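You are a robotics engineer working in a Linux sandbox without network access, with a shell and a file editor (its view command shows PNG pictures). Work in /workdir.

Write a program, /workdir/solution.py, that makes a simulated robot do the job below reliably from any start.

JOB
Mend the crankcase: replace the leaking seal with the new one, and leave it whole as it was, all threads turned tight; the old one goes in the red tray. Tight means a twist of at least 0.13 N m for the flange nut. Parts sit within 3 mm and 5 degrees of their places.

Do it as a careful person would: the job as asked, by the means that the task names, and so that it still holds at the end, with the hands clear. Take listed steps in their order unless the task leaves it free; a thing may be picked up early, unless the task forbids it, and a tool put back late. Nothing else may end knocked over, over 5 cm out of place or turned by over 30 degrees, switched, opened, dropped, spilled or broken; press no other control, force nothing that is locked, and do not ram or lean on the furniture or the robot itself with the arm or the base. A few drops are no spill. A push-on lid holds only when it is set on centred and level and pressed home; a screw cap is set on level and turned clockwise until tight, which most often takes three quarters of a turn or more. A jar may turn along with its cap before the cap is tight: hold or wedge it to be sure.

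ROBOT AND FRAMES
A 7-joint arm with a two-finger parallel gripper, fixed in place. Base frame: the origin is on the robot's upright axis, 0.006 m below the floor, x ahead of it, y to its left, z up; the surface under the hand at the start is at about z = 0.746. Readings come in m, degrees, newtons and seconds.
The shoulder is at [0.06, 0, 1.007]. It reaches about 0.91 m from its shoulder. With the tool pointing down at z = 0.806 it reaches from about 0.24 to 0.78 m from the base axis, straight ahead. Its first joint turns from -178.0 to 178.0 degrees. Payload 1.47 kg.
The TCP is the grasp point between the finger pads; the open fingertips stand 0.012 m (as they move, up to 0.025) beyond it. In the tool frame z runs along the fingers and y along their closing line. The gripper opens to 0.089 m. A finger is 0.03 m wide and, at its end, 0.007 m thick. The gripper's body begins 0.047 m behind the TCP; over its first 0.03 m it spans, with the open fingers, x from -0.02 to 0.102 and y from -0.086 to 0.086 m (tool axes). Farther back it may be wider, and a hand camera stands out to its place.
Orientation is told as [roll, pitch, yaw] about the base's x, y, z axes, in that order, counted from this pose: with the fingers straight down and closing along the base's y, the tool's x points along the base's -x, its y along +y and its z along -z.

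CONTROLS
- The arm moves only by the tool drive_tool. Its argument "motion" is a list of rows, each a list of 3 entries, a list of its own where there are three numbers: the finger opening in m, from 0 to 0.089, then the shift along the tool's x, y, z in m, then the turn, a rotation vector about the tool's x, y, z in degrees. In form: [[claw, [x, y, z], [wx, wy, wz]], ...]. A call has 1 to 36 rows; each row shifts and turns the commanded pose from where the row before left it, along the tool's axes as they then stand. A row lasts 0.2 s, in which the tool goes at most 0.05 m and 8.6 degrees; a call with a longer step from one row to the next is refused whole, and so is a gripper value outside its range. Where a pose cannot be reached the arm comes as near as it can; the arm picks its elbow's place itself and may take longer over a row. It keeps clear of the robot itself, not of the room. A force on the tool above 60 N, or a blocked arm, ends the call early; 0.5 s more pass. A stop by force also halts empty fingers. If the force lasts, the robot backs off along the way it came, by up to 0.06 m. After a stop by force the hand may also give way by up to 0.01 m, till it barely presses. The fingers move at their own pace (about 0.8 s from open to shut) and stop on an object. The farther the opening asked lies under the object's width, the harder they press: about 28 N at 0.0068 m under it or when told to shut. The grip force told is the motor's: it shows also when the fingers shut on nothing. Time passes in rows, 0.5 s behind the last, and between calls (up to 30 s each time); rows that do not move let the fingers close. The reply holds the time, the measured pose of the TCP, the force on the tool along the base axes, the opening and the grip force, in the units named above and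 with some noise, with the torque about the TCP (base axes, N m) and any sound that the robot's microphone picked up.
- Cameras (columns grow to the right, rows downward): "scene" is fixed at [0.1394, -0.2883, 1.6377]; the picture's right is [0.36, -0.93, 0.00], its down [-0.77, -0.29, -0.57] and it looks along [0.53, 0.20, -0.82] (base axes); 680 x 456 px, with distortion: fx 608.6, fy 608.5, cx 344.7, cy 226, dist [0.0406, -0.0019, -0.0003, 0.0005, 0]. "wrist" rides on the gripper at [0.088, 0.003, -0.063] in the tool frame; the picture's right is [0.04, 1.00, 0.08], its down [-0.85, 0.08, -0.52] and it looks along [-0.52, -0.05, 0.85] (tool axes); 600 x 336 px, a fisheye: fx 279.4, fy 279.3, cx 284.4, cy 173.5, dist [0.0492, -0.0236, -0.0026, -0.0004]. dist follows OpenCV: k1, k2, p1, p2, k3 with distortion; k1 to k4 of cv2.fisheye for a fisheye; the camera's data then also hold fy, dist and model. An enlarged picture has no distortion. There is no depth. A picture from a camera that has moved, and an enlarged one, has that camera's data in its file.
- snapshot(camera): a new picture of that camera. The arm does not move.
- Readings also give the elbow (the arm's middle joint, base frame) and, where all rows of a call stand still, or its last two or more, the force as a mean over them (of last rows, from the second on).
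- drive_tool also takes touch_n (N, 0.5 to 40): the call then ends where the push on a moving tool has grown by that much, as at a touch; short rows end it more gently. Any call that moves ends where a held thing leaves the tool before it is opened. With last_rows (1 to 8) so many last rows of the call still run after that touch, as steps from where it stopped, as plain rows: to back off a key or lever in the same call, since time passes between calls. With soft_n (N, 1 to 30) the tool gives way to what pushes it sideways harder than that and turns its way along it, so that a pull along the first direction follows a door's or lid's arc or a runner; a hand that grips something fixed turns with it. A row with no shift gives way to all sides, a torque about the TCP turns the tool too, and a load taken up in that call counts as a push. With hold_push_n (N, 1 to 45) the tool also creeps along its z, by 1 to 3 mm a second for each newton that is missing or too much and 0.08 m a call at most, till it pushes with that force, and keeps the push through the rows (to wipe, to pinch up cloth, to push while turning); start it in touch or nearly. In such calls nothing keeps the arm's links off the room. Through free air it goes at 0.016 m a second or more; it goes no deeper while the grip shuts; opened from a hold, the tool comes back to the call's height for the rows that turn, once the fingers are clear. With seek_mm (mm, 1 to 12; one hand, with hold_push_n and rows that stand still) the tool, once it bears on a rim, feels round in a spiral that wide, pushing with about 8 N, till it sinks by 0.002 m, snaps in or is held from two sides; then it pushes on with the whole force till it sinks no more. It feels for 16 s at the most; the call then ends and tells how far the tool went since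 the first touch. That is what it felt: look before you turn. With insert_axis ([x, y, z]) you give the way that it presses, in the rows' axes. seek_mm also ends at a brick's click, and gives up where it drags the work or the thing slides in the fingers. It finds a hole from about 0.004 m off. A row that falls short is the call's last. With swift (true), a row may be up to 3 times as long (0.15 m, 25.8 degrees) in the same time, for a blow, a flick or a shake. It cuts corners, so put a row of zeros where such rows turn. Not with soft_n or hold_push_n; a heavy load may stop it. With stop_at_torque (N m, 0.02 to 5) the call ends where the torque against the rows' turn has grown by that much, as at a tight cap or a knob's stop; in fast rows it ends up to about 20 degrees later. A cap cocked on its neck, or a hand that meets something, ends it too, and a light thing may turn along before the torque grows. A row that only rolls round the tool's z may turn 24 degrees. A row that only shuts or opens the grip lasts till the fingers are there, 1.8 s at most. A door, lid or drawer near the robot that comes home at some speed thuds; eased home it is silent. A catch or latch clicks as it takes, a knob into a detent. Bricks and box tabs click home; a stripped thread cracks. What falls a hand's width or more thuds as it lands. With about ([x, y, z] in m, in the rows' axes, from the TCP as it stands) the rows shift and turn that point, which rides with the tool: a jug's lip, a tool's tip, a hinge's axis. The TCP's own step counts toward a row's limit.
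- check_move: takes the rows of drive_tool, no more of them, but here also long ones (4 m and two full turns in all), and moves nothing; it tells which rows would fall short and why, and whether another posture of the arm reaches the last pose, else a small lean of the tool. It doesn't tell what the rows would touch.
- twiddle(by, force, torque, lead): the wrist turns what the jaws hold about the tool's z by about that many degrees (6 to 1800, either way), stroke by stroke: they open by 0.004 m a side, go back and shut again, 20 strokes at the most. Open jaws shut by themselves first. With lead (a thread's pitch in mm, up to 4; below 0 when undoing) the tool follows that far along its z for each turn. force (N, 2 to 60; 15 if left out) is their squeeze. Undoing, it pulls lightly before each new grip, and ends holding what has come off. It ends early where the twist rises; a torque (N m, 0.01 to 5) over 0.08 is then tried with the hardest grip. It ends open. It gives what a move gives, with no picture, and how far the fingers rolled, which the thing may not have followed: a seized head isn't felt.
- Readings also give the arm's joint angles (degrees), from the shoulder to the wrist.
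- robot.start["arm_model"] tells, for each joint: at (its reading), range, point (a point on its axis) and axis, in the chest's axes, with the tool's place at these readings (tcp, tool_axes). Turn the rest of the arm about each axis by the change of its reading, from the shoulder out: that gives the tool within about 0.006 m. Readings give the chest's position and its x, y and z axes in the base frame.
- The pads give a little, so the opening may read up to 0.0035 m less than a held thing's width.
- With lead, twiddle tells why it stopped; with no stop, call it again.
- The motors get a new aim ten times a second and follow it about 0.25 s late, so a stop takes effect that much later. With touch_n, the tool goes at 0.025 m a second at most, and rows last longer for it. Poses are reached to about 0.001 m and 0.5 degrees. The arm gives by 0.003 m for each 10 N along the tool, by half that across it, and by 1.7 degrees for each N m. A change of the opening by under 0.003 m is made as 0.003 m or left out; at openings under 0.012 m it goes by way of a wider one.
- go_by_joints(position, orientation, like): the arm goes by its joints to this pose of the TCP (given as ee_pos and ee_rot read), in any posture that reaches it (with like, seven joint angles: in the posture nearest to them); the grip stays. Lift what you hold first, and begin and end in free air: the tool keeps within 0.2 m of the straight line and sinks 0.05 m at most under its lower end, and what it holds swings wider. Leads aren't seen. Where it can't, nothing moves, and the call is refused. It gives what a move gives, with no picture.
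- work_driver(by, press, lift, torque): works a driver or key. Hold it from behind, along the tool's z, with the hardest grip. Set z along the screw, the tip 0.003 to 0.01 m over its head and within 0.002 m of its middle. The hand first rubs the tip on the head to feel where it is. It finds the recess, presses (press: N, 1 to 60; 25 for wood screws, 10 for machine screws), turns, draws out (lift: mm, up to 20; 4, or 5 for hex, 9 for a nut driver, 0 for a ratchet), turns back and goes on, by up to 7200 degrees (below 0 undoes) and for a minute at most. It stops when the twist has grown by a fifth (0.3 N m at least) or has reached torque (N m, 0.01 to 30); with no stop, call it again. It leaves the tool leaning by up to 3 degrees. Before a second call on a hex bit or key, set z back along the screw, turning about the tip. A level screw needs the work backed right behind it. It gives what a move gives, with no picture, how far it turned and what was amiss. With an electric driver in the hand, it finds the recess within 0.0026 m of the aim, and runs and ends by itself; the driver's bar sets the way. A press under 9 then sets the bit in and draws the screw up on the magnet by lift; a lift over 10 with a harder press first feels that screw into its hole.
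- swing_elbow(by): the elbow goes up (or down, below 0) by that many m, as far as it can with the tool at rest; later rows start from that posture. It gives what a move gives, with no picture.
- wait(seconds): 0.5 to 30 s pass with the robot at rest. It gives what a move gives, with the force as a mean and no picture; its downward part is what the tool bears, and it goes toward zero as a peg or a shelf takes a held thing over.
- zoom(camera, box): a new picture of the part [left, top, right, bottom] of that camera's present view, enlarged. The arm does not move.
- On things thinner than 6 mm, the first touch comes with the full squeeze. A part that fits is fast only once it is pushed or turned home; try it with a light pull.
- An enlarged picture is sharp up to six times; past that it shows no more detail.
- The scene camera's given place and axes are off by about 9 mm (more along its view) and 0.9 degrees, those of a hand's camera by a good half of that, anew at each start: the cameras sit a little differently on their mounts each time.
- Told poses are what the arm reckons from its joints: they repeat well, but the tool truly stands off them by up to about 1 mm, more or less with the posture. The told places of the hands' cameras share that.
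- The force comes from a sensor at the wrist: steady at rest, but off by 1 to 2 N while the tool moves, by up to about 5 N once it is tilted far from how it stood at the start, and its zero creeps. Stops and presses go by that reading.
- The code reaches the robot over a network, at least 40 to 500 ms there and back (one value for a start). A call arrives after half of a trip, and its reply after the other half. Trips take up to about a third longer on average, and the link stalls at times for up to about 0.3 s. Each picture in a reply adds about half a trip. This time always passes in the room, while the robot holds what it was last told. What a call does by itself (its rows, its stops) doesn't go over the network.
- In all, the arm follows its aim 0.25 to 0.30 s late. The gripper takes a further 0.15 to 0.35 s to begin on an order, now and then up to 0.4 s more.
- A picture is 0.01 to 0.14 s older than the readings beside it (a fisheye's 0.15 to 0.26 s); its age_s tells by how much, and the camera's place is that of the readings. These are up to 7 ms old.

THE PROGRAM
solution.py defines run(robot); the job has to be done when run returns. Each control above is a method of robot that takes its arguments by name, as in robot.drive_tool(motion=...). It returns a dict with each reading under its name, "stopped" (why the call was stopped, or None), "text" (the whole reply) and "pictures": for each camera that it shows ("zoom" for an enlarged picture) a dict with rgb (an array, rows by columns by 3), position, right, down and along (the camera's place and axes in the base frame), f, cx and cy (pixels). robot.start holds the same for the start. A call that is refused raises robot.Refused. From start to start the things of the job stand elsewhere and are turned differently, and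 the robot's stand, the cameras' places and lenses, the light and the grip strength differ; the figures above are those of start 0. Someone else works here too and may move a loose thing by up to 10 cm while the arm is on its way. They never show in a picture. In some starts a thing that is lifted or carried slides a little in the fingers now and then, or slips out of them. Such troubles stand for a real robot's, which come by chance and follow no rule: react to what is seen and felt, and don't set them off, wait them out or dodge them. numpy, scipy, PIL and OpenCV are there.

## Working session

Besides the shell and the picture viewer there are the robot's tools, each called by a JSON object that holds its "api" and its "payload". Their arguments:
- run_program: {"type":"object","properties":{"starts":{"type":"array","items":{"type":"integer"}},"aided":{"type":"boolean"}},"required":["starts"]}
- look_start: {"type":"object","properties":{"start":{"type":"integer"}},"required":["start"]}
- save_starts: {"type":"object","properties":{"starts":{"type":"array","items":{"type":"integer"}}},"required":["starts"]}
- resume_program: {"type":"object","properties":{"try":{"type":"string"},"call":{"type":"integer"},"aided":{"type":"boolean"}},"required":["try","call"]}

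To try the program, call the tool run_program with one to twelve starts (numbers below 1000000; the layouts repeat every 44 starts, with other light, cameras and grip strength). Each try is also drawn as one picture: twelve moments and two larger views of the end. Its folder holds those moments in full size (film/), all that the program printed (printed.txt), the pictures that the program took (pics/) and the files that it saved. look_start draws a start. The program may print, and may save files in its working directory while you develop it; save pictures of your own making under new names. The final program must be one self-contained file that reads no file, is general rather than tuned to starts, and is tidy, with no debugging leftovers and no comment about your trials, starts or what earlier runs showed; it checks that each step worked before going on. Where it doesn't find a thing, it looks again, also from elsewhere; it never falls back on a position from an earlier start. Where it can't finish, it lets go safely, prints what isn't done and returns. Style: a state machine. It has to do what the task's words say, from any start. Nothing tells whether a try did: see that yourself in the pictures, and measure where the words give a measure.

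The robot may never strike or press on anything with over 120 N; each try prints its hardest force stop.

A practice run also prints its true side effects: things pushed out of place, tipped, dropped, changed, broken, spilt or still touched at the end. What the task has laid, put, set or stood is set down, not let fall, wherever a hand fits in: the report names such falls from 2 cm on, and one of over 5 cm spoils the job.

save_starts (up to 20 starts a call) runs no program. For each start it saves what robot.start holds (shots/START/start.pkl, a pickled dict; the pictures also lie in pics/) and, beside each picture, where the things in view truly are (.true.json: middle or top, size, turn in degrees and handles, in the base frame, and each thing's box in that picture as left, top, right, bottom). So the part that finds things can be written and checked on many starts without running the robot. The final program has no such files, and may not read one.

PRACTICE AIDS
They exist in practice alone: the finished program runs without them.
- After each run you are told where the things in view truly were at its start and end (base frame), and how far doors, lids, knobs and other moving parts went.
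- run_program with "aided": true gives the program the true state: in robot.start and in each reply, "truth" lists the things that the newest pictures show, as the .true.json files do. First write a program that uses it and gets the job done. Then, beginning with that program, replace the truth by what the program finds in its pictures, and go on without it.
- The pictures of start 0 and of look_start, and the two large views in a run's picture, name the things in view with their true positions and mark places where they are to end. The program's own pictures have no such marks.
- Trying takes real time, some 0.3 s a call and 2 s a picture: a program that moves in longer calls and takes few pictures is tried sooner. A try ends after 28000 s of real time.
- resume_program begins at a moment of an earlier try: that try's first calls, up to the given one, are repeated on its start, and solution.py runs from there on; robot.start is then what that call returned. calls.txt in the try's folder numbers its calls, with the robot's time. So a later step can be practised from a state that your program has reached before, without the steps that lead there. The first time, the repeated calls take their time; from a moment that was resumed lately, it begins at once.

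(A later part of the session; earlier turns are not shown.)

```bash
cd /workdir && sed -n '331,$p' src/80_repair.py
```

```text
        """The tool pose with these axes at which the held part, or else a finger, rests on the spot."""
        part, tool = self.part, Pose(STILL, axes)
        surface = (tool @ part.hold).outer(part.surface())
        lowest = min(surface[:, 2].min(), tool.outer(hand_points(part.width))[:, 2].min())
        return tool.shifted(spot - at_height((tool @ part.hold).p, lowest))

    def set_down(self, spot, leans=(0,)):
        """Carry the held part to the spot and lower it till it touches."""
        arm, part = self.arm, self.part
        for _ in range(3):
            level = [turn(UP * yaw) @ part.hold.R.T for yaw in range(0, 360, 15)]
            side = wrist_angles(arm.aim)[1]
            tool = self.bench.roomiest(
                [(lean / 8 + abs(wrap(bearing(axes[:, 0]) - side)) / 150,
                  self.resting(turn(heading(bearing(axes[:, 0]) - 90) * lean) @ axes, spot))
                 for axes in level for lean in leans], part)
            self.travel(tool.shifted(UP * 0.018))
            if self.look_in_hand() < 2.5 * MM:
                break
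        if not arm.feel(tool.shifted(-UP * 0.012), 9 if part.kind is PUMP else 3.5):
            raise Trouble(f"nothing was felt under the {part.name}")
        if arm.pose.p[2] - tool.p[2] > 5 * MM:
            self.bench.bare[np.linalg.norm((PLAN - spot)[..., :2], axis=-1) < part.radius] = False
            raise Trouble(f"the {part.name} did not come down level with its spot")

    def park(self):
        part = self.part
        self.set_down(self.bench.free_spot(part))
        self.let_go()
        return State.LOCATE

    def discard(self):
        arm, bench, part = self.arm, self.bench, self.part
        places = [bench.tray.p] if bench.tray else []
        for place, side in [(place, side) for place in places + [bench.case.p] for side in (-70, 0, 70)]:
            self.travel(Pose(toward(place, 0.3, 0.62, bench.table + 0.2), hand_axes(outward(place) + side)))
            if self.note_tray(self.eyes.wide()):
                break
        else:
            raise Trouble("the red tray was not found")
        self.set_down(bench.tray.p + UP * TRAY_FLOOR, (0, 8, 16, 24, 32))
        self.let_go(8 * MM)
        return State.LOCATE

    def fit(self):
        """Lower the held part over its post, feeling round for the way in if it lands on the tip."""
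        arm, part = self.arm, self.part
        seat = upright(part.seat.p, self.stroke_end(part, -1)) if part.kind is NUT else part.seat
        self.travel(seat.at(part.post_top + 5 * MM) @ part.hold.inverse())
        over, arm.heard = arm.aim.p[2], ""
        for offset in [STILL, STILL] + [heading(part.side + angle) * 1.2 * MM for angle in (180, 0, 90, 270)]:
            self.look_in_hand()
            if (arm.pose @ part.hold).tilt > 4 and self.visited.count(State.FIT) < 4:
                break
            tool = seat.shifted(offset) @ part.hold.inverse()
            arm.align(tool.at(arm.aim.p[2]))
            if self.lower(tool):
                part.fast = part.kind not in (NUT, NEW_SEAL)
                self.let_go()
                part.pose = upright(seat.p, part.pose.yaw).at(seat.p[2] if part.fast else part.pose.p[2])
                return State.LOCATE
            if arm.feel(arm.aim.at(min(over, arm.aim.p[2] + 0.015)), 25, 5 * MM):
                break
        arm.feel(arm.aim.at(over + 2 * MM), 25, 5 * MM)
        raise Trouble(f"the {part.name} does not go on")

    def lower(self, tool):
        """Go down till the part touches; returns whether it has reached its seat, or a nut has caught its thread."""
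        arm, part = self.arm, self.part
        force = {NUT: 3.5, PUMP: 11, SHIELD: 11}.get(part.kind, 8)
        arm.feel(tool.shifted(-UP * (force * 0.6 + 2) * MM), force, 2.5 * MM)
        if part.kind is not NUT:
            return arm.pose.p[2] - tool.p[2] < (5 if part.kind.soft else 2) * MM
        arm.roll(STROKE)
        turned = arm.aim
        caught = arm.feel(turned.shifted(UP * 4 * MM), 3.5)
        if caught:
            arm.move(turned)
        return caught

    # ------------------------------------------------------------ making it fast

    def press(self):
        """Push the seal straight down with a fingertip on either side of the shaft, harder till it snaps home."""
        arm, seal = self.arm, self.part
        opening = 2 * SHAFT[0] * seal.scale + 4 * MM
        home = Pose(seal.seat.p + UP * (seal.height + tip_reach(opening)), hand_axes(outward(seal.seat.p)))
        self.travel(self.above(home, seal), opening)
        idle = arm.force
        arm.feel(home.shifted(-UP * 6 * MM), 5, 5 * MM)
        touch = arm.aim
        for _ in range(20):
            push = arm.force - idle
            if push[2] > HARDEST_PUSH or (push[2] > 10 and "snap" in arm.heard):
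                break
            deeper = arm.aim.shifted(at_height(push * 0.2 * MM, -3 * MM))
            arm.follow([deeper, deeper])
        arm.claw = opening + 8 * MM
        arm.move(touch, self.above(touch, seal))
        if "snap" not in arm.heard and (touch.p[2] > home.p[2] + 2.5 * MM or self.visited.count(State.PRESS) < 3):
            raise Trouble("the new seal does not snap home")
        seal.pose, seal.fast = seal.seat, True
        return State.LOCATE

    def screw(self):
        """Run the nut down by quick strokes, feel for its seat by slow ones, and tighten it by small turns."""
        arm, nut = self.arm, self.part
        slack, lead, end = arm.twist, STROKE_LEAD * nut.scale, self.stroke_end(nut, 1)
        self.close_on(nut)
        rise = nut.pose.p[2] - nut.seat.p[2]
        lowest, flats = arm.aim.p[2] - rise, arm.width
        seated = arm.roll(wrist_angles(arm.aim)[1] - end, 5, stop_at_torque=0.06)
        if not seated:
            seated = arm.strokes(STROKE, nut.opening, [-lead] * (int(min(rise, nut.thread) / lead) - 6))
        nut.thread = 0.0
        for _ in range(18):
            nut.pose = nut.seat.shifted(UP * (arm.aim.p[2] - lowest))
            if arm.width > flats + 0.7 * MM:
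                self.let_go()
                return State.LOCATE
            while seated or arm.twist - slack > 0.05:
                if self.tighten(slack, end):
                    self.let_go()
                    nut.pose, nut.fast = nut.seat, True
                    return State.LOCATE
                seated = arm.roll(max(0, wrist_angles(arm.aim)[1] - end), 5, stop_at_torque=0.06)
            arm.grip(nut.opening)
            arm.move(arm.aim.at(max(lowest, arm.aim.p[2] - lead)))
            arm.roll(-STROKE)
            slack = arm.twist
            arm.grip(nut.width - nut.squeeze)
            seated = arm.roll(STROKE, 5, stop_at_torque=0.06)
        raise Trouble("the nut does not get tight")

    def tighten(self, slack, end):
        """Turn on by small steps while the twist grows; returns False if the nut turns freely after all."""
        arm, twists = self.arm, [self.arm.twist - slack]
        while twists[-1] < TIGHTEN_TO and wrist_angles(arm.aim)[1] > end - 18:
            arm.roll(3)
            twists.append(arm.twist - slack)
            if max(twists) < 0.04:
                return False
            if twists[-1] < max(twists) - 0.03:
                break
        if max(twists) < TIGHT:
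            raise Trouble("the fingers slipped round the nut before it was tight")
        return True

    # ------------------------------------------------------------ trouble, and the end

    def recover(self):
        """Put down or let go of what is in the hand, and take the step up again."""
        if len(self.troubles) > MOST_TROUBLES:
            return State.GIVE_UP
        if not self.part:
            self.arm.move(self.arm.aim.at(TABLE_GUESS + 0.32))
            return State.FIND_CRANKCASE
        if self.holding() and not self.part.on_post(self.arm.pose @ self.part.hold):
            return State.PARK
        self.let_go()
        return State.LOCATE

    def give_up(self):
        arm, part = self.arm, self.part
        tasks = {State.PARK: "take off the {}", State.DISCARD: "put the {} in the red tray", State.FIT: "fit the {}"}
        left = [tasks[goal].format(part.name) for part, goal in [(part, self.goal)] + self.plan if part]
        print(f"Stopped: {self.troubles[-1]}. Not done: {', '.join(left) or 'the whole job'}.")
        if self.holding():
            arm.feel(arm.aim.at(self.bench.table), 9, 5 * MM)
        if part:
            self.let_go()
        return State.WITHDRAW

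    def withdraw(self):
        arm = self.arm
        if self.bench:
            place = toward(self.bench.case.p, 0.37, 0.37, self.bench.table + 0.32)
            self.travel(Pose(place, hand_axes(outward(place))), WIDEST)
        else:
            arm.move(arm.aim.at(TABLE_GUESS + 0.32))
        return State.DONE


def run(robot):
    Repair(robot).run()
```

```bash
cd /workdir && cat src/30_view.py src/35_models.py src/65_match.py
```

```text
# ---------------------------------------------------------------- pictures

def sample(image, pixels):
    """Bilinear values of `image` at an array of pixels, zero outside."""
    flat = np.clip(pixels.reshape(-1, 2), -9, 9999).astype(np.float32)
    padded = np.resize(flat, (1 + len(flat) // 512, 512, 2))
    values = cv2.remap(image, padded, None, cv2.INTER_LINEAR)
    return values.reshape(-1, *image.shape[2:])[:len(flat)].reshape(pixels.shape[:-1] + image.shape[2:])


def told_pose(picture):
    axes = np.column_stack([picture["right"], picture["down"], picture["along"]])
    return Pose(picture["position"], Rotation.from_matrix(axes).as_matrix())


class View:
    """A picture, the pose of its camera and, for the hand's camera, the hand that is in the way."""

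    def __init__(self, picture, pose=None, tool=None, width=None):
        self.picture = picture
        self.rgb = picture["rgb"]
        self.pose = pose or told_pose(picture)
        self.tool, self.width = tool, width

    def project(self, points):
        lens = self.picture
        x, y, z = np.moveaxis(self.pose.inner(points), -1, 0)
        if lens.get("model") == "fisheye":
            radius = np.hypot(x, y) + 1e-9
            angle = np.minimum(np.arctan2(radius, z), 1.5)
            gain = angle * np.polyval([*lens["dist"][::-1], 1], angle ** 2) / radius
        else:
            gain = 1 / np.maximum(z, 1e-3)
            if lens.get("dist") is not None:
                square = np.minimum((x * x + y * y) * gain ** 2, 1.0)
                gain = gain * (1 + lens["dist"][0] * square + lens["dist"][1] * square ** 2)
        return np.stack([lens["cx"] + lens["f"] * gain * x,
                         lens["cy"] + lens.get("fy", lens["f"]) * gain * y], -1)

    def pixels_per_mm(self, point):
        beside = np.asarray(point) + self.pose.R[:, 0] * MM
        return float(np.linalg.norm(self.project(beside) - self.project(point)))

    def shows(self, points, margin=3):
        """Which points lie in the picture and are not behind a finger."""
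        pixels = self.project(points)
        height, width = self.rgb.shape[:2]
        rays = self.pose.inner(points)
        shown = ((pixels > margin) & (pixels < [width - 1 - margin, height - 1 - margin])).all(-1)
        shown &= rays[..., 2] > 0.52 * np.linalg.norm(rays, axis=-1)
        if self.tool is not None:
            eye = self.tool.inner(self.pose.p)
            rays = self.tool.inner(points) - eye + 1e-9
            for low, high in finger_boxes(self.width):
                a, b = (low - eye) / rays, (high - eye) / rays
                enter, leave = np.minimum(a, b).max(-1), np.maximum(a, b).min(-1)
                shown &= (enter > leave) | (enter > 1)
        return shown

    def channels(self, blur):
        """Log brightness, yellow against blue, and green against purple."""
        smooth = cv2.GaussianBlur(self.rgb.astype(np.float32), (0, 0), blur)
        r, g, b = np.moveaxis(np.log(smooth + 12), -1, 0)
        return np.stack([(r + g + b) / 3, r - b, g - (r + b) / 2], -1)

    @lru_cache(2)
    def gradients(self, blur):
        image = self.channels(blur)
        return tuple(cv2.Sobel(image, -1, *order, scale=1 / 8) for order in ((1, 0), (0, 1)))

    @lru_cache(2)
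    def grain(self, blur):
        """The direction of edges as (cos, sin) of the doubled angle, of length 1 at a clear edge."""
        fine = max(1.0, 0.6 * blur)
        gx, gy = self.gradients(fine)
        xx, yy, xy = (cv2.GaussianBlur(v.sum(-1), (0, 0), blur) for v in (gx * gx, gy * gy, gx * gy))
        return np.stack([xx - yy, 2 * xy], -1) / (xx + yy + FAINT_EDGE ** 2 / (fine ** 2 + blur ** 2))[..., None]


# ---------------------------------------------------------------- outlines and their fitting

FAINT_EDGE = 0.03


class Outline:
    """Points on a part's edges, their tangents, and the way each must face the camera to be seen."""

    def __init__(self, curves, posts=()):
        self.points, self.tangents, self.facing = (np.concatenate(part) for part in zip(*curves))
        self.posts = np.array(posts, float).reshape(-1, 5)

    def scaled(self, scale):
        return Outline([(self.points * scale, self.tangents, self.facing)], self.posts * scale)

    def exposed(self, eye):
        """Which points the part itself leaves free toward `eye`; posts are (x, y, radius, low, high)."""
        rays = eye - self.points
        free = (rays * self.facing).sum(-1) > 0.1 * np.linalg.norm(rays, axis=-1)
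        for x, y, radius, low, high in self.posts:
            span = np.sort(np.clip((np.array([[low], [high]]) - self.points[:, 2]) / rays[:, 2], 0, 1), 0)
            offset = self.points[:, :2] - [x, y]
            nearest = np.clip(-(offset * rays[:, :2]).sum(-1) / (rays[:, :2] ** 2).sum(-1), *span)
            miss = np.linalg.norm(offset + nearest[:, None] * rays[:, :2], axis=-1)
            free &= (miss > radius) | (span[1] < 1e-3)
        return free


def ring(radius, z, rim="top", centre=(0, 0), arc=(0, 360), count=48):
    """A level circle, sizes in mm. A "top" rim shows from above, a "side" rim on its near half."""
    angles = np.radians(np.linspace(*arc, count, endpoint=False))
    outward = np.column_stack([np.cos(angles), np.sin(angles), 0 * angles])
    facing = {"top": 0 * outward + UP, "bottom": 0 * outward - UP, "side": outward}[rim]
    return (outward * radius + [*centre, z]) * MM, np.cross(UP, outward), facing


def line(a, b, count=10, facing=UP):
    a, b = np.array(a, float), np.array(b, float)
    steps = np.linspace(0.12, 0.88, count)[:, None]
    return ((a + steps * (b - a)) * MM, np.tile((b - a) / np.linalg.norm(b - a), (count, 1)),
            np.tile(facing, (count, 1)))


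def polygon(corners, count=10):
    return [line(a, b, count) for a, b in zip(corners, [*corners[1:], corners[0]])]


def image_normals(view, points, tangents):
    pixels = view.project(points)
    along = view.project(points + 1e-4 * tangents) - pixels
    along /= np.linalg.norm(along, axis=-1, keepdims=True) + 1e-12
    return pixels, np.stack([-along[..., 1], along[..., 0]], -1)


def agreement(view, outline, pose, blur, shifts=np.zeros((1, 3))):
    """How well the picture's edges run along the outline (-1 to 1), for each shift of the pose."""
    exposed = outline.exposed(pose.inner(view.pose.p))
    points = pose.outer(outline.points[exposed]) + shifts[:, None]
    pixels, normals = image_normals(view, points, outline.tangents[exposed] @ pose.R.T)
    nx, ny = normals[..., 0], normals[..., 1]
    grain = sample(view.grain(blur), pixels)
    shown = view.shows(points)
    total = ((grain[..., 0] * (nx * nx - ny * ny) + grain[..., 1] * 2 * nx * ny) * shown).sum(-1)
    return total / np.maximum(shown.sum(-1), 0.6 * exposed.sum() + 1)


def grid(reach, step, axes=((1, 0, 0), (0, 1, 0))):
    count = int(np.ceil(reach / step))
    steps = np.mgrid[-count:count + 1, -count:count + 1].reshape(2, -1).T * step
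    return steps[np.hypot(*steps.T) <= reach + step / 2] @ np.array(axes, float)


def search(view, outline, poses, shifts, step, count=3):
    """The best few of `poses` with `shifts` (a grid of that step), no two of them side by side."""
    blur = round(max(1.0, 0.6 * step / MM * view.pixels_per_mm(poses[0].p)), 1)
    sparse = Outline([(outline.points[::2], outline.tangents[::2], outline.facing[::2])], outline.posts)
    batches = np.array_split(shifts, 1 + len(shifts) // 500)
    scores = np.array([np.concatenate([agreement(view, sparse, pose, blur, batch) for batch in batches])
                       for pose in poses])
    places = np.array([pose.p + shifts for pose in poses])
    found = []
    for _ in range(count):
        which, where = np.unravel_index(scores.argmax(), scores.shape)
        found.append(poses[which].shifted(shifts[where]))
        scores[np.linalg.norm(places - found[-1].p, axis=-1) < 2.5 * step] = -1
    return found


class Edges:
    """The picture's edges next to an outline at a pose, looked for within `reach` pixels."""

    def __init__(self, view, outline, pose, reach):
        points = pose.outer(outline.points)
        chosen = np.flatnonzero(outline.exposed(pose.inner(view.pose.p)) & view.shows(points, reach + 2))
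        self.points, self.pixels, self.normals = np.zeros((0, 3)), np.zeros((0, 2)), np.zeros((0, 2))
        if not len(chosen):
            return
        pixels, normals = image_normals(view, points[chosen], outline.tangents[chosen] @ pose.R.T)
        offsets = np.arange(-reach - 0.25, reach + 0.3, 0.25)
        probes = pixels[:, None] + offsets[:, None] * normals[:, None]
        gx, gy = (sample(image, probes) for image in view.gradients(1.5))
        strength = np.linalg.norm(gx * normals[:, :1, None] + gy * normals[:, 1:, None], axis=-1)
        strength = ndimage.gaussian_filter1d(strength, 2.0, axis=1, mode="nearest")
        inner = strength[:, 1:-1]
        peaks = inner * (inner >= strength[:, :-2]) * (inner > strength[:, 2:])
        chosen_peak = (np.sqrt(peaks) * np.exp(-0.5 * (offsets[1:-1] / reach) ** 2)).argmax(1)
        weight = np.minimum(1, peaks[np.arange(len(peaks)), chosen_peak] / FAINT_EDGE)
        self.points = outline.points[chosen]
        self.pixels = pixels + offsets[1:-1][chosen_peak, None] * normals
        self.normals = normals * weight[:, None]

    def misses(self, view, pose):
        return ((view.project(pose.outer(self.points)) - self.pixels) * self.normals).sum(-1)


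def refine(view, outline, pose, slack, axes=np.eye(3), reaches=(8, 5, 3)):
    """Fit the pose to the edges; returns how well it then agrees with them, and the pose.

    `slack` tells how far each of the pose's six values may be off (mm, degrees).
    """
    slack = np.array(slack, float)
    start, values = pose, np.zeros(6)
    for reach in reaches:
        edges = Edges(view, outline, pose, reach)

        def misses(values):
            return np.concatenate([edges.misses(view, start.nudged(values * slack, axes)), values])

        values = least_squares(misses, values, loss="soft_l1", f_scale=reach / 5, max_nfev=15).x
        pose = start.nudged(values * slack, axes)
    return agreement(view, outline, pose, 1.5)[0], pose


def best(rated, least=-np.inf):
    """The thing with the highest score among (score, thing) pairs, or None if none scores over `least`."""
    return max([(least, None), *rated], key=lambda pair: pair[0])[1]


# ---------------------------------------------------------------- the parts, at their nominal size

STUD_CIRCLE = 88.5 * MM
STUD_BEARINGS = (0, 120, 240)
STUD = 3.8 * MM, 100.9 * MM          # radius, and height of the top over the table
SHAFT = 10.4 * MM, 135 * MM
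THREAD_LEAD = 1.25 * MM
SHORTEST_THREAD = 5.5 * MM
LABEL_HEIGHT, PUMP_TOP = 176.2 * MM, 177.2 * MM
TRAY_FLOOR, TRAY_RIM, PLATE_TOP = 4 * MM, 21 * MM, 12 * MM
DOME = np.array([(25, 62), (68, 56), (75, 48)]) * MM      # radii and heights of the casting's top
PLATE = np.array([[-87, -102], [106, 131]]) * MM
LEAFLET_WIDTH, LEAFLET_DEPTH, LEAFLET_HEIGHT = 0.41, 0.145, 0.25
BRASS_MARKS = [heading(a) * STUD_CIRCLE + UP * 0.097 for a in STUD_BEARINGS] + [
    np.array([-0.031, 0, 0.163]), np.array([-0.083, 0, 0.03])]
# Bulks are upright cylinders (x, y, radius, top) that enclose a thing.
CASTING_BULK = np.array([(0, 0, 80, 68), (0, 0, 25, 78), (0, 0, 11, 135), (50, 87, 45, 66), (-83, 0, 12, 42)]
                        + [(*heading(a)[:2] * 88.5, r, top) for a in STUD_BEARINGS
                           for r, top in ((15, 73), (4, 101))]) * MM


@dataclass(eq=False)
class Kind:
    name: str
    outline: Outline
    bulk: np.ndarray
    seat: float                      # height of its underside over the table when fitted
    post: tuple                      # what it is slid over
    pinch: np.ndarray                # the point between the finger pads
    width: float                     # across the pinch
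    bite: float                      # how far the fingertips go past the pinch
    gap: float = 12 * MM             # how much wider the fingers open
    squeeze: float = 8 * MM          # how much narrower they shut
    period: float = 0.0              # the turn after which it looks the same; 0 if round
    sides: tuple = tuple(range(0, 360, 15))    # where the camera may point while it is gripped
    soft: bool = False               # whether it squashes when it is not on its post


def label_edges(z):
    return polygon([(6.8, 16.15, z), (-6.8, 16.15, z), (-6.8, -16.15, z), (6.8, -16.15, z)], 14)


def pump_outline():
    """The label, and the two feet that the camera sees from the side at which the pump is gripped."""
    curves = label_edges(103.2)
    for angle in (0, 240):
        foot = heading(angle)[:2] * STUD_CIRCLE / MM
        curves += [ring(4.4, 10.7, centre=foot, count=20),
                   ring(10.5, 10, centre=foot, arc=(angle - 90, angle + 90), count=16)]
    return Outline(curves, np.array([(0, 0, 27, 20, 70), (0, 0, 21, 70, 102)]) * MM)


def seal_kind(name):
    outline = Outline([ring(19.25, 13.5, count=72), ring(14.3, 13.5), ring(13.25, 13.5)])
    return Kind(name, outline, np.array([(0, 0, 19.3, 13.5)]) * MM, 73.5 * MM, SHAFT,
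                UP * 9.5 * MM, 38.7 * MM, 3.7 * MM, 13 * MM, soft=True)


LABEL = Outline(label_edges(0))
LEAFLET = Outline([line((145 * up, 0, 250 * up), (145 * up, 410, 250 * up), 16) for up in (0, 0.46, 0.9, 1)]
                  + [line((0, y, 0), (145, y, 250), 10) for y in (0, 107, 205, 303, 410)])
NUT = Kind("nut", Outline(polygon([heading(a) * 7.25 + UP * 10.6 for a in range(0, 360, 60)], 8)
                          + [ring(4.08, 10.6), ring(8.0, 0, "side")]),
           np.array([(0, 0, 8.1, 10.6)]) * MM, 91.2 * MM, STUD, UP * 6.3 * MM, 12.7 * MM, 3 * MM,
           gap=9 * MM, period=60, sides=tuple(range(0, 360, 60)))
SPACER = Kind("spacer", Outline([ring(9.55, 7.3, count=60), ring(4.95, 7.6, count=36),
                                 ring(4.25, 6.8, count=36), ring(9.55, 0.4, "side")]),
              np.array([(0, 0, 9.5, 7.5)]) * MM, 83.7 * MM, STUD, UP * 3.8 * MM, 19 * MM, 2.2 * MM)
PUMP = Kind("pump", pump_outline(),
            np.array([(0, 0, 38, 104), (-32, 0, 16, 102)]
                     + [(*heading(a)[:2] * out, 14, top) for a in STUD_BEARINGS
                        for out, top in ((45, 45), (66, 28), (88.5, 11))]) * MM,
            73 * MM, SHAFT, np.array([-13, 0, 94]) * MM, 64 * MM, 5.5 * MM,
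            gap=25 * MM, squeeze=13 * MM, period=360, sides=(-90,))
SHIELD = Kind("splash shield", Outline([ring(27.05, 24, count=72), ring(11.05, 24), ring(27, 0, "side", count=72)]),
              np.array([(0, 0, 27.2, 24)]) * MM, 67.3 * MM, SHAFT, UP * 15 * MM, 54.5 * MM, 6 * MM, 16 * MM)
OLD_SEAL = seal_kind("leaking seal")
NEW_SEAL = seal_kind("new seal")


# ---------------------------------------------------------------- recognising a part from close by

GOOD_FIT = 0.55


def turned(pose, angles):
    return [pose @ upright(STILL, angle) for angle in angles]


def match(view, part, guess, reach):
    """The part's pose within `reach` of the guess and as high as the guess, or None if it is not there."""
    outline, period = part.outline_in(view, guess), part.kind.period
    angles = {0: [0], 60: range(-30, 30, 10), 360: range(-6, 7)}[period]
    step = max(0.5 * MM, reach / 25)
    return best((refine(view, outline, pose, [3, 3, 0, 0, 0, 10 * bool(period)])
                 for pose in search(view, outline, turned(guess, angles), grid(reach, step), step)), GOOD_FIT)


def match_on_post(view, part):
    """The part's pose anywhere along its post, where a seal may hang tilted, or None."""
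    period = part.kind.period
    rises = np.arange(-MM, part.post_top - part.seat.p[2] + MM, 0.5 * MM)
    shifts = (rises[:, None, None] * UP + grid(0.5 * MM, 0.5 * MM)).reshape(-1, 3)
    level = turned(part.seat, range(0, 60, 10) if period == 60 else [0])
    tilted = [part.seat @ Pose(STILL, turn(heading(angle) * 8)) for angle in range(0, 360, 60)]
    rated = []
    for guesses, play in [(level, 0)] + [(tilted, 5)] * part.kind.soft:
        for guess in search(view, part.outline, guesses, shifts, 0.5 * MM):
            score, pose = refine(view, part.outline_in(view, guess), guess, [1, 1, 0, play, play, 10 * bool(period)])
            rated.append((score - 0.01 * play, pose))
    return best(rated, GOOD_FIT)


def match_anywhere(view, part, places, step):
    """Scores and poses of what looks most like the part, standing at any of the places."""
    period = part.kind.period
    guesses = turned(upright(places[0]), {0: [0], 60: range(0, 60, 20), 360: range(0, 360, 4)}[period])
    return [refine(view, part.outline, pose, [3, 3, 0, 0, 0, 10 * bool(period)], reaches=(5, 3, 2))
            for pose in search(view, part.outline, guesses, places - places[0], step, 12)]


def match_held(view, part):
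    """How the part lies in the fingers, or None if it is not seen there.

    One view does not tell the distance well, so a slide is taken to have gone along the fingers.
    """
    axes, guess = view.tool.R, view.tool @ part.hold
    pinch, outline, guesses = Pose(guess.outer(part.pinch), axes), part.outline_in(view, guess), []
    for reach in (1, 10):
        swings = np.linspace(-2.5 * reach, 2.5 * reach, 2 * reach + 1) * min(1, 0.04 / part.height)
        swung = [pinch @ Pose(STILL, turn([0, swing, 0])) @ pinch.inverse() @ guess for swing in swings]
        guesses += search(view, outline, swung, grid(reach * MM, 0.8 * MM, [axes[:, 2], axes[:, 0]]), 0.8 * MM)
    slack = [2, 0.3, 2, 0.3, 5, 0.5 * bool(part.kind.period)]
    pose = best((refine(view, outline, pose, slack, axes) for pose in guesses), GOOD_FIT)
    if not pose:
        return None
    ray = pose.outer(part.pinch) - view.pose.p
    return view.tool.inverse() @ pose.shifted(-ray * pinch.inner(pose.outer(part.pinch))[0] / (ray @ axes[:, 0]))


def match_label(view, guess, reach, angles=(0,)):
    """The pose of the pump's label near a rough guess, or None."""
    ray = guess.p - view.pose.p
    ray /= np.linalg.norm(ray)
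    shifts = grid(reach, 1.3 * MM)
    guesses = [pose for depth in (-24, -12, 0, 12, 24)
               for pose in search(view, LABEL, turned(guess.shifted(ray * depth * MM), angles), shifts, 1.3 * MM)]
    return best((refine(view, LABEL, pose, [5, 5, 10, 0, 0, 5], reaches=(12, 8, 5, 3)) for pose in guesses), 0.85)
```

```bash
cd /workdir && cat src/40_spot.py && cat dev/build.py dev/wrap.py dev/sum.py dev/lg.sh dev/live.py dev/ed.py && ls runs | tail -30
```

```text
# ---------------------------------------------------------------- spotting things from afar

CELL = 3 * MM
PLAN = np.stack(np.meshgrid(np.arange(-0.45, 1.0, CELL), np.arange(-0.95, 0.95, CELL), [0.0],
                            indexing="ij"), -1)[:, :, 0]


def plan_cell(point):
    cell = np.round((np.asarray(point) - PLAN[0, 0])[..., :2] / CELL).astype(int)
    return tuple(np.moveaxis(np.clip(cell, 0, np.array(PLAN.shape[:2]) - 1), -1, 0))


def from_above(view, z):
    """The picture's colour channels laid on the plan at height z, and which cells it shows."""
    points = PLAN + UP * z
    return sample(view.channels(0.8), view.project(points)), view.shows(points)


def local_mean(values, shown, size):
    blurred = [cv2.GaussianBlur(v.astype(np.float32), (0, 0), size / CELL) for v in (values * shown, shown)]
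    return blurred[0] / np.maximum(blurred[1], 1e-3)


def spot_crankcase(view, table):
    """Poses that put the crankcase's brass marks round a grey body, each with its score (up to 1)."""
    layers = {}
    for z in {mark[2] for mark in BRASS_MARKS}:
        colours, shown = from_above(view, table + z)
        yellow = colours[..., 1] + colours[..., 2]
        spots = local_mean(yellow, shown, 4 * MM) - local_mean(yellow, shown, 13 * MM)
        spots = 0.7 * ndimage.maximum_filter(spots * shown, 3) + 0.3 * ndimage.maximum_filter(spots * shown, 5)
        layers[z] = np.tanh(spots / 0.2)
    colours, shown = from_above(view, table + 0.06)
    yellow = colours[..., 1] + colours[..., 2]
    grey = np.tanh((local_mean(yellow, shown, 0.09) - local_mean(yellow, shown, 0.04)) / 0.06) * shown
    rated = []
    for yaw in range(-180, 180, 3):
        score = 2 * grey
        for mark in BRASS_MARKS:
            score += np.roll(layers[mark[2]], -np.round(turn(UP * yaw) @ mark / CELL).astype(int)[:2], (0, 1))
        cell = np.unravel_index(score.argmax(), score.shape)
        rated.append((score[cell] / (2 + len(BRASS_MARKS)), upright(at_height(PLAN[cell], table), yaw)))
    return rated


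def peaks(values, least, apart, count=3):
    """The plan's points with the highest values, each with its value."""
    tops = (values == ndimage.maximum_filter(values, int(apart / CELL))) & (values > least)
    return sorted(zip(values[tops], PLAN[tops]), key=lambda peak: -peak[0])[:count]


def spot_blue(view, table):
    """Places with a blue patch of a seal's size."""
    colours, shown = from_above(view, table + 0.01)
    blue = -colours[..., 1]
    patch = local_mean(blue, shown, 0.01) - local_mean(blue, shown, 0.04)
    return peaks(patch * shown, 0.25, 0.06)


def spot_trays(view, table):
    """Poses and sizes of the red patches that have a tray's shape, the reddest first."""
    colours, shown = from_above(view, table + 0.7 * TRAY_RIM)
    red = colours[..., 1] / 2 - colours[..., 2]
    inside, around = local_mean(red, shown, 0.015), local_mean(red, shown, 0.2)
    for _, point in peaks((inside - around) * shown, 0.18, 0.15):
        cell = plan_cell(point)
        patches, _ = ndimage.label(ndimage.binary_fill_holes(shown & (red > (inside[cell] + around[cell]) / 2)))
        cells = PLAN[patches == patches[cell]][:, :2]
        middle, sides, angle = cv2.minAreaRect(cells.astype(np.float32))
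        if 0.065 < min(sides) < 0.125 and 0.09 < max(sides) < 0.16:
            yield upright([*middle, table], angle), np.array(sides)


def spot_leaflet(view, case):
    """The pose of the leaflet's lower right corner, looked for round the crankcase, and its score."""
    guesses = [case @ upright([0.2, 0, 0], yaw) for yaw in range(-24, 25, 4)]
    pose = search(view, LEAFLET, guesses, grid(0.3, 8 * MM), 8 * MM)[0]
    return agreement(view, LEAFLET, pose, 3.0)[0], pose


def spot_bare_table(views, case):
    """The cells of the plan that some picture shows as plain, in one sheet with the crankcase's surroundings."""
    plain = np.zeros(PLAN.shape[:2], bool)
    for view in views:
        colours, shown = from_above(view, case.p[2])
        shown = ndimage.binary_erosion(shown, iterations=3)
        contrast = np.linalg.norm([ndimage.gaussian_gradient_magnitude(colours[..., i], 1) for i in range(3)], axis=0)
        smooth = shown & (ndimage.maximum_filter(contrast, 5) < max(0.035, 3.5 * np.median(contrast[shown])))
        sheets, _ = ndimage.label(smooth)
        beside = smooth & (abs(box_distance(case.inner(PLAN), *PLATE) - 0.03) < 0.015)
        plain |= (np.bincount(sheets[beside], minlength=sheets.max() + 1) > 200)[sheets]
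    return plain


"""build.py final | build.py dev [until-expr] [run call] [patch-code]"""
import sys,glob,pickle,base64
src=''.join(open(f).read() for f in sorted(glob.glob('/workdir/src/*.py')))
if sys.argv[1]=='dev':
    a=sys.argv[2:]+['']*4
    src+=open('/workdir/dev/wrap.py').read()
    res=base64.b64encode(pickle.load(open(f'/workdir/runs/{a[1]}/states.pkl','rb'))[int(a[2])]).decode() if a[1] else ''
    src+=f'\n_UNTIL=lambda job: {a[0] or False}\n_RESUME={res!r}\n_RESUME_CALL={a[2] or 0}\ndef _PATCH(job):\n    exec({a[3]!r},_G,dict(job=job))\n'
open('/workdir/solution.py','w').write(src); compile(src,'solution.py','exec')


# ================= dev wrapper (not part of the final program)
import pickle as _pk, zlib as _zl, io as _io, json as _js, base64 as _b64, time as _tm, traceback as _tb, os as _os
_LOG=open('log.txt','w')
def _log(*a): _LOG.write(' '.join(str(x) for x in a)+'\n'); _LOG.flush()
def _r(v,k=1): return np.round(np.asarray(v,float),k).tolist()
class _Robot:
    def __init__(s,r,n): s._r=r; s.start=r.start; s.Refused=r.Refused; s.n=n; s.truth=[]; s.clock=0
    def __getattr__(s,name):
        def call(**kw):
            s.n+=1
            try: rep=getattr(s._r,name)(**kw)
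            except s.Refused as e: _log('  #%d'%s.n,name,'REFUSED',e); raise
            if 'ee_pos' in rep:
                s.clock=rep['clock']
                _log('  #%d'%s.n,'t%.0f'%rep['clock'],name[:5],len(kw.get('motion',[])),{k[:5]:v for k,v in kw.items() if k not in('motion','position','orientation','like')} or '',_r(np.array(rep['ee_pos'])*1e3),rep['ee_rot'],'F',rep['contact_force'],'T',rep['ft_torque'][2],'w',round(rep['width']*1e3,1),rep['gripper_force'],'j',_r(rep['joint angles'][2::2],0),('STOP '+rep['stopped'][:110]) if rep['stopped'] else '',('HEARD '+str(rep['heard'])) if rep.get('heard') else '')
            else:
                s.truth=rep.get('truth') or []
                for p in rep['pictures'].values(): p['call']=s.n
                _log('  #%d'%s.n,name,kw.get('camera'))
            return rep
        return call
_NAMES={'nut':'flange nut','spacer':'steel spacer','pump':'three-legged pump'}
def _true(part,pose):
    ts=[t for t in _RB.truth if t['name']==_NAMES.get(part.name,part.name)]
    if not ts or pose is None: return ''
    t=min(ts,key=lambda t:flat_distance(t['centre'],pose.p))
    return 'true %s foot %s tilt %s yaw %s'%(_r(np.array(t['centre'][:2])*1e3,0),t['foot_top_z'][0],t['tilt'],t['yaw'])
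_be=best; _last=[0]
def best(rated,*a):
    rated=list(rated); _last[0]=sorted((round(float(r[0]),2) for r in rated),reverse=True)[:1]; return _be(rated,*a)
_ma=match_anywhere
def match_anywhere(view,part,*a):
    t=_tm.time(); r=sorted(_ma(view,part,*a),key=lambda r:-r[0])
    _log('    anywhere',part.name,[(round(float(s),2),_r(p.p*1e3,0)) for s,p in r[:3]],_true(part,r[0][1]),'(%.1fs)'%(_tm.time()-t)); return r
_mp=match_on_post
def match_on_post(view,part):
    p=_mp(view,part); _log('    on_post',part.name,_last[0],p and _r((p.p-part.seat.p)*1e3),_true(part,part.seat)); return p
_m=match
def match(view,part,guess,reach,*a,**k):
    t=_tm.time(); p=_m(view,part,guess,reach,*a,**k)
    _log('    match',part.name,'score',_last[0],'guess',_r(guess.p*1e3),'->',p and (_r(p.p*1e3),round(p.yaw,1),round(p.tilt)),_true(part,p or guess),'(%.1fs)'%(_tm.time()-t)); return p
_mh=match_held
def match_held(view,part):
    t=_tm.time(); hold=part.hold; p=_mh(view,part)
    _log('    held',part.name,'score',_last[0],'d',p and (_r((p.outer(part.outline.points)-hold.outer(part.outline.points)).mean(0)*1e3,2),_r(turn_vector(p.R@hold.R.T))),p and _r((view.tool@p).p*1e3),_true(part,view.tool@hold),'(%.1fs)'%(_tm.time()-t)); return p
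_ls=least_squares
def least_squares(f,x,**k):
    r=_ls(f,x,**k)
    if len(x)==10: _log('    BA',_r(r.x,2),'res',_r(np.linalg.norm(r.fun[:-10].reshape(-1,3),axis=1)*0.2,2),'sd',_r(np.sqrt(np.diag(np.linalg.pinv(r.jac.T@r.jac))),2))
    return r
_G=globals()
class _P(_pk.Pickler):
    def persistent_id(s,o):
        if isinstance(o,_Robot): return '_RB'
        if isinstance(o,State): return 'State.'+o.name
        if isinstance(o,Kind): return [k for k,v in _G.items() if v is o][0]
        if isinstance(o,type) and _G.get(o.__name__) is o and o.__name__ in ('Pose','Outline','Part','Bench','Arm','Eyes','Repair','View','Tray'): return o.__name__
class _U(_pk.Unpickler):
    def persistent_load(s,k): return eval(k,_G)
def _refresh(job):
    B=job.bench
    if not B: return
    N=Bench(B.case,B.scale)
    for o,n in zip(B.parts,N.parts):
        keep={k:v for k,v in vars(o).items() if k in('pose','hold','fast','seat','square')}
        vars(o).update({**vars(n),**keep})
    for k,v in vars(N).items(): vars(B).setdefault(k,v)
    vars(job).setdefault('visited',[])
def run(robot):
    global _RB
    _RB=_Robot(robot,_RESUME_CALL); _os.makedirs('st',exist_ok=True)
    job=_U(_io.BytesIO(_zl.decompress(_b64.b64decode(_RESUME)))).load() if _RESUME else Repair(_RB)
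    job.eyes.lens=dict(job.eyes.lens,rgb=np.zeros_like(job.eyes.lens['rgb']))
    t0=_tm.time(); states={}; nt=0
    try:
        _refresh(job); _PATCH(job)
        while job.state is not State.DONE:
            b=_io.BytesIO(); _P(b).dump(job); states.setdefault(_RB.n,_zl.compress(b.getvalue()))
            _log('STATE',job.state.name,job.part and job.part.name,job.goal and job.goal.name,'call',_RB.n,'t',_RB.clock,'real %.0f'%(_tm.time()-t0))
            if _UNTIL(job): break
            s=job.state; k=len(job.troubles); job.state=job.step()
            if len(job.troubles)>k:
                _log('TROUBLE',job.troubles[-1]); nt+=1
                if nt<4: print('trouble',_RB.n,s.name,job.troubles[-1][:80])
            if s is State.MEASURE and job.bench:
                d=job.eyes; _log('  mount',_r((d.mount.p-d.told_mount.p)*1e3,2),_r(turn_vector(d.mount.R@d.told_mount.R.T),2),'case',_r(job.bench.case.p*1e3),round(job.bench.case.yaw,2),'scale',round(job.bench.scale,4))
            if s is State.SURVEY:
                B=job.bench; _log('  survey',[(p and (_r(B.case.inner(p.p)*1e3,0),round(wrap(p.yaw-B.case.yaw)))) for p in (B.leaflet,B.tray,B.new_seal.pose)])
    except Exception:
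        _log(_tb.format_exc()); print(_tb.format_exc()[-300:])
    import resource; _log('MEM',resource.getrusage(0).ru_maxrss//1024)
    _pk.dump(states,open('states.pkl','wb'))
"""sum.py 022 : one block per start: troubles, low scores, slides, tighten torques, calibration errors"""
import sys,glob,re
for run in sorted(glob.glob(f'/workdir/runs/{sys.argv[1]}*')):
    L=open(run+'/log.txt').read().split('\n'); n=0; out=[]; low={}; tq=[]; st=''; tab=''; states=0
    for l in L:
        if m:=re.match(r'  #(\d+)',l): n=int(m.group(1))
        if l.startswith('STATE'):
            st=l.split(' call')[0][6:]; states+=1
            if st.startswith('SCREW'): tq.append(0)
            if st.startswith('SEARCH'): out.append(f'#{n} {st}')
        if st.startswith('SCREW') and (m:=re.search(r' T (\S+) ',l)): tq[-1]=max(tq[-1],float(m.group(1)))
        if l.startswith('TROUBLE'): out.append(f'#{n} [{st}] {l[8:110]}')
        if 'Traceback' in l: out.append('TRACEBACK')
        if (m:=re.search(r'HEARD (.*)',l)) and m.group(1).strip() not in('pop','snap'): out.append(f'#{n} heard {m.group(1)}')
        if m:=re.match(r'    (match|held) (.*) score \[(.*?)\]',l):
            s=float(m.group(3)); k=m.group(1)[0]+':'+m.group(2).split()[-1]
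            if s<low.get(k,(0.68,))[0]: low[k]=(s,n)
            if m.group(1)=='held' and (d:=re.search(r'd \((\[.*?\]), (\[.*?\])',l)) and max(map(abs,eval(d.group(1))))>(2 if st=='PARK nut PARK' else 0.8): out.append(f'#{n} slid {st} {d.group(1)} {d.group(2)}')
        if l.startswith('  mount'): mount=l
    sn=''.join(w[0] for w in re.findall(r'HEARD (pop|snap)','\n'.join(L)))
    print(run.split('/')[-1],f'calls {n} states {states} end [{st}] T {tq} {sn} low',' '.join(f'{k}={s}@{c}' for k,(s,c) in low.items()))
    for o in out[:int(sys.argv[2]) if len(sys.argv)>2 else 8]: print('     ',o)
#!/bin/bash
# lg.sh run [from-call] [to-call] : compact log
awk -v a=${2:-0} -v b=${3:-99999} '/^  #/{n=substr($1,2)+0} n>=a&&n<=b' /workdir/runs/$1/log.txt | grep -v 'zoom wrist' | sed -E 's/stopped in row/row/; s/: the (force on the tool changed|torque)[^H]*//; s/ j \[[^]]*\]//; s/drive //; s/, /,/g; s/ real [0-9]+//; s/ \([0-9.]+s\)//; s/ +$//; s/  +/ /g' | cut -c1-190
"""offline access to dev runs: job(run,call) -> nearest earlier pickled state; vw(run,call) -> View"""
import sys; sys.path.insert(0,'/workdir/dev')
import off; from off import *
from rp import files
import pickle,zlib,io,re
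class _U(pickle.Unpickler):
    def persistent_load(s,k): return None if k=='_RB' else eval(k,vars(off))
def job(run,call):
    st=pickle.load(open(f'/workdir/runs/{run}/states.pkl','rb')); k=max(n for n in st if n<=call)
    return _U(io.BytesIO(zlib.decompress(st[k]))).load()
def width_at(run,call):
    w=0.089
    for l in open(f'/workdir/runs/{run}/log.txt'):
        m=re.match(r'  #(\d+) t.* w (\S+) ',l)
        if m and int(m.group(1))<=call: w=float(m.group(2))/1e3
    return w
def vw(run,call,j=None):
    j=j or job(run,call); j.arm.width=width_at(run,call); f=files(run)[call]
    return View(pic(f)) if 'scene' in f else j.eyes.from_hand(pic(f))
def looks(run,name,kinds=('match','held')):
    """(call, kind, score, line) of the logged looks at a part"""
    n=0
    for l in open(f'/workdir/runs/{run}/log.txt'):
        if m:=re.match(r'  #(\d+)',l): n=int(m.group(1))
        if (m:=re.match(r'    (match|held) (.*) score \[?([-\d.]+)',l)) and m.group(2)==name and m.group(1) in kinds: yield n,m.group(1),float(m.group(3)),l
def sub(f,*pairs):
    p='/workdir/src/'+f; s=open(p).read()
    for a,b in zip(pairs[::2],pairs[1::2]):
        if isinstance(a,tuple):
            i=s.index(a[0]); j=s.index(a[1],i+1) if a[1] else len(s); s=s[:i]+b+s[j:]
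        else:
            assert s.count(a)==1,(f,s.count(a),a); s=s.replace(a,b)
    open(p,'w').write(s)
022_start51
022_start52
022_start53
022_start54
022_start55
023_start20
023_start44
023_start46
023_start47
023_start48
023_start50
023_start51
023_start52
023_start53
023_start55
023_start56
023_start57
024_start44
025_start46
025_start58
025_start59
025_start60
025_start61
025_start62
025_start63
025_start65
025_start66
025_start67
025_start68
025_start69
```

```bash
cd /workdir; python3 dev/sum.py 025 6; df -h /workdir | tail -1
```

```text
025_start46 calls 573 states 131 end [WITHDRAW nut FIT] T [0.21, 0.2, 0.03, 0.24] ps low m:spacer=0.67@178 m:shield=0.63@221
025_start58 calls 28 states 6 end [RECOVER None None] T []  low 
      #25 [MEASURE None None] the arm did not get there (out of reach)
      #26 [RECOVER None None] the arm did not get there (out of reach)
      #27 [RECOVER None None] the arm did not get there (out of reach)
      #28 [RECOVER None None] the arm did not get there (out of reach)
025_start59 calls 568 states 130 end [WITHDRAW nut FIT] T [0.05, 0.25, 0.04, 0.27, 0.05, 0.22] ps low 
      #253 slid FIT new seal FIT [-0.12, 0.03, -1.71] [0.2, 1.8, 0.0]
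025_start60 calls 541 states 138 end [WITHDRAW nut FIT] T [0.21, 0.19, 0.18] ps low m:spacer=0.02@338 h:spacer=0.6@349
      #172 heard thud
      #172 [PARK spacer PARK] the part slipped out of the fingers
      #187 slid PARK pump PARK [-0.9, 0.0, 2.3] [0.3, -1.2, -0.0]
      #204 [PARK splash shield PARK] the splash shield did not come down level with its spot
      #222 slid DISCARD leaking seal DISCARD [0.02, 0.04, -0.85] [-0.1, -0.3, 0.0]
      #280 [FIT pump FIT] the part slipped out of the fingers
025_start61 calls 28 states 6 end [RECOVER None None] T []  low 
      #25 [MEASURE None None] the arm did not get there (out of reach)
      #26 [RECOVER None None] the arm did not get there (out of reach)
      #27 [RECOVER None None] the arm did not get there (out of reach)
      #28 [RECOVER None None] the arm did not get there (out of reach)
025_start62 calls 549 states 129 end [WITHDRAW nut FIT] T [0.19, 0.18, 0.2] ps low m:spacer=0.66@149 m:shield=0.6@206
      #195 slid PARK pump PARK [0.97, -0.27, 0.21] [-0.3, 1.4, -0.2]
      #295 slid FIT pump FIT [0.88, 0.19, -0.3] [-0.3, 0.8, 0.6]
025_start63 calls 542 states 127 end [WITHDRAW nut FIT] T [0.19, 0.22, 0.23] ps low m:spacer=0.66@175 m:nut=0.01@403
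      #282 slid FIT pump FIT [0.4, -0.0, -1.43] [-0.1, 0.6, -0.1]
      #403 SEARCH nut FIT
025_start65 calls 537 states 129 end [WITHDRAW nut FIT] T [0.3, 0.21, 0.25] ps low m:spacer=0.64@174 m:shield=0.64@204 h:spacer=0.63@340
      #191 slid PARK pump PARK [-1.1, 0.45, 1.98] [-0.3, -1.3, -0.3]
025_start66 calls 278 states 79 end [RECOVER new seal FIT] T [] p low m:seal=0.53@262
      #224 slid DISCARD leaking seal DISCARD [0.04, -0.05, 1.06] [-0.1, -0.6, 0.0]
      #254 [FIT new seal FIT] the part slipped out of the fingers
      #262 [GRIP new seal FIT] the new seal was not seen between the fingers
      #270 [GRIP new seal FIT] the new seal was not seen between the fingers
      #278 [GRIP new seal FIT] the new seal was not seen between the fingers
025_start67 calls 582 states 140 end [WITHDRAW nut FIT] T [0.2, 0.22, 0.03, 0.25] ps low m:spacer=0.64@163 h:spacer=0.63@350 h:seal=0.07@242 m:seal=0.01@246 m:nut=0.07@440
      #166 slid PARK spacer PARK [0.0, -0.03, -1.92] [-0.1, -0.2, -0.0]
      #240 [LIFT new seal FIT] the part slipped out of the fingers
      #242 [PARK new seal FIT] the new seal is no longer seen in the fingers
      #246 SEARCH new seal FIT
      #267 [GRIP new seal FIT] the part slipped out of the fingers
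      #303 slid FIT splash shield FIT [-0.0, 0.04, -0.92] [-0.2, -0.1, 0.0]
025_start68 calls 580 states 131 end [WITHDRAW nut FIT] T [0.2, 0.25, 0.22] ps low m:shield=0.04@290 h:spacer=0.64@373
      #224 slid PARK splash shield PARK [-0.0, -0.08, -1.48] [-0.2, -0.5, 0.0]
      #290 SEARCH splash shield FIT
      #324 slid FIT pump FIT [-0.02, 0.6, 3.49] [-0.5, -0.2, 0.3]
      #339 slid FIT spacer FIT [0.01, -0.06, -2.4] [0.1, -0.3, 0.0]
      #521 slid FIT nut FIT [0.01, 0.2, -2.32] [0.1, -0.7, 0.0]
025_start69 calls 578 states 129 end [WITHDRAW nut FIT] T [0.21, 0.19, 0, 0.19] ps low m:spacer=0.64@192 m:seal=0.02@261 h:spacer=0.61@329
      #257 [FIT new seal FIT] the part slipped out of the fingers
      #261 SEARCH new seal FIT
/dev/vda        252G  3.3G   78G   5% /
```

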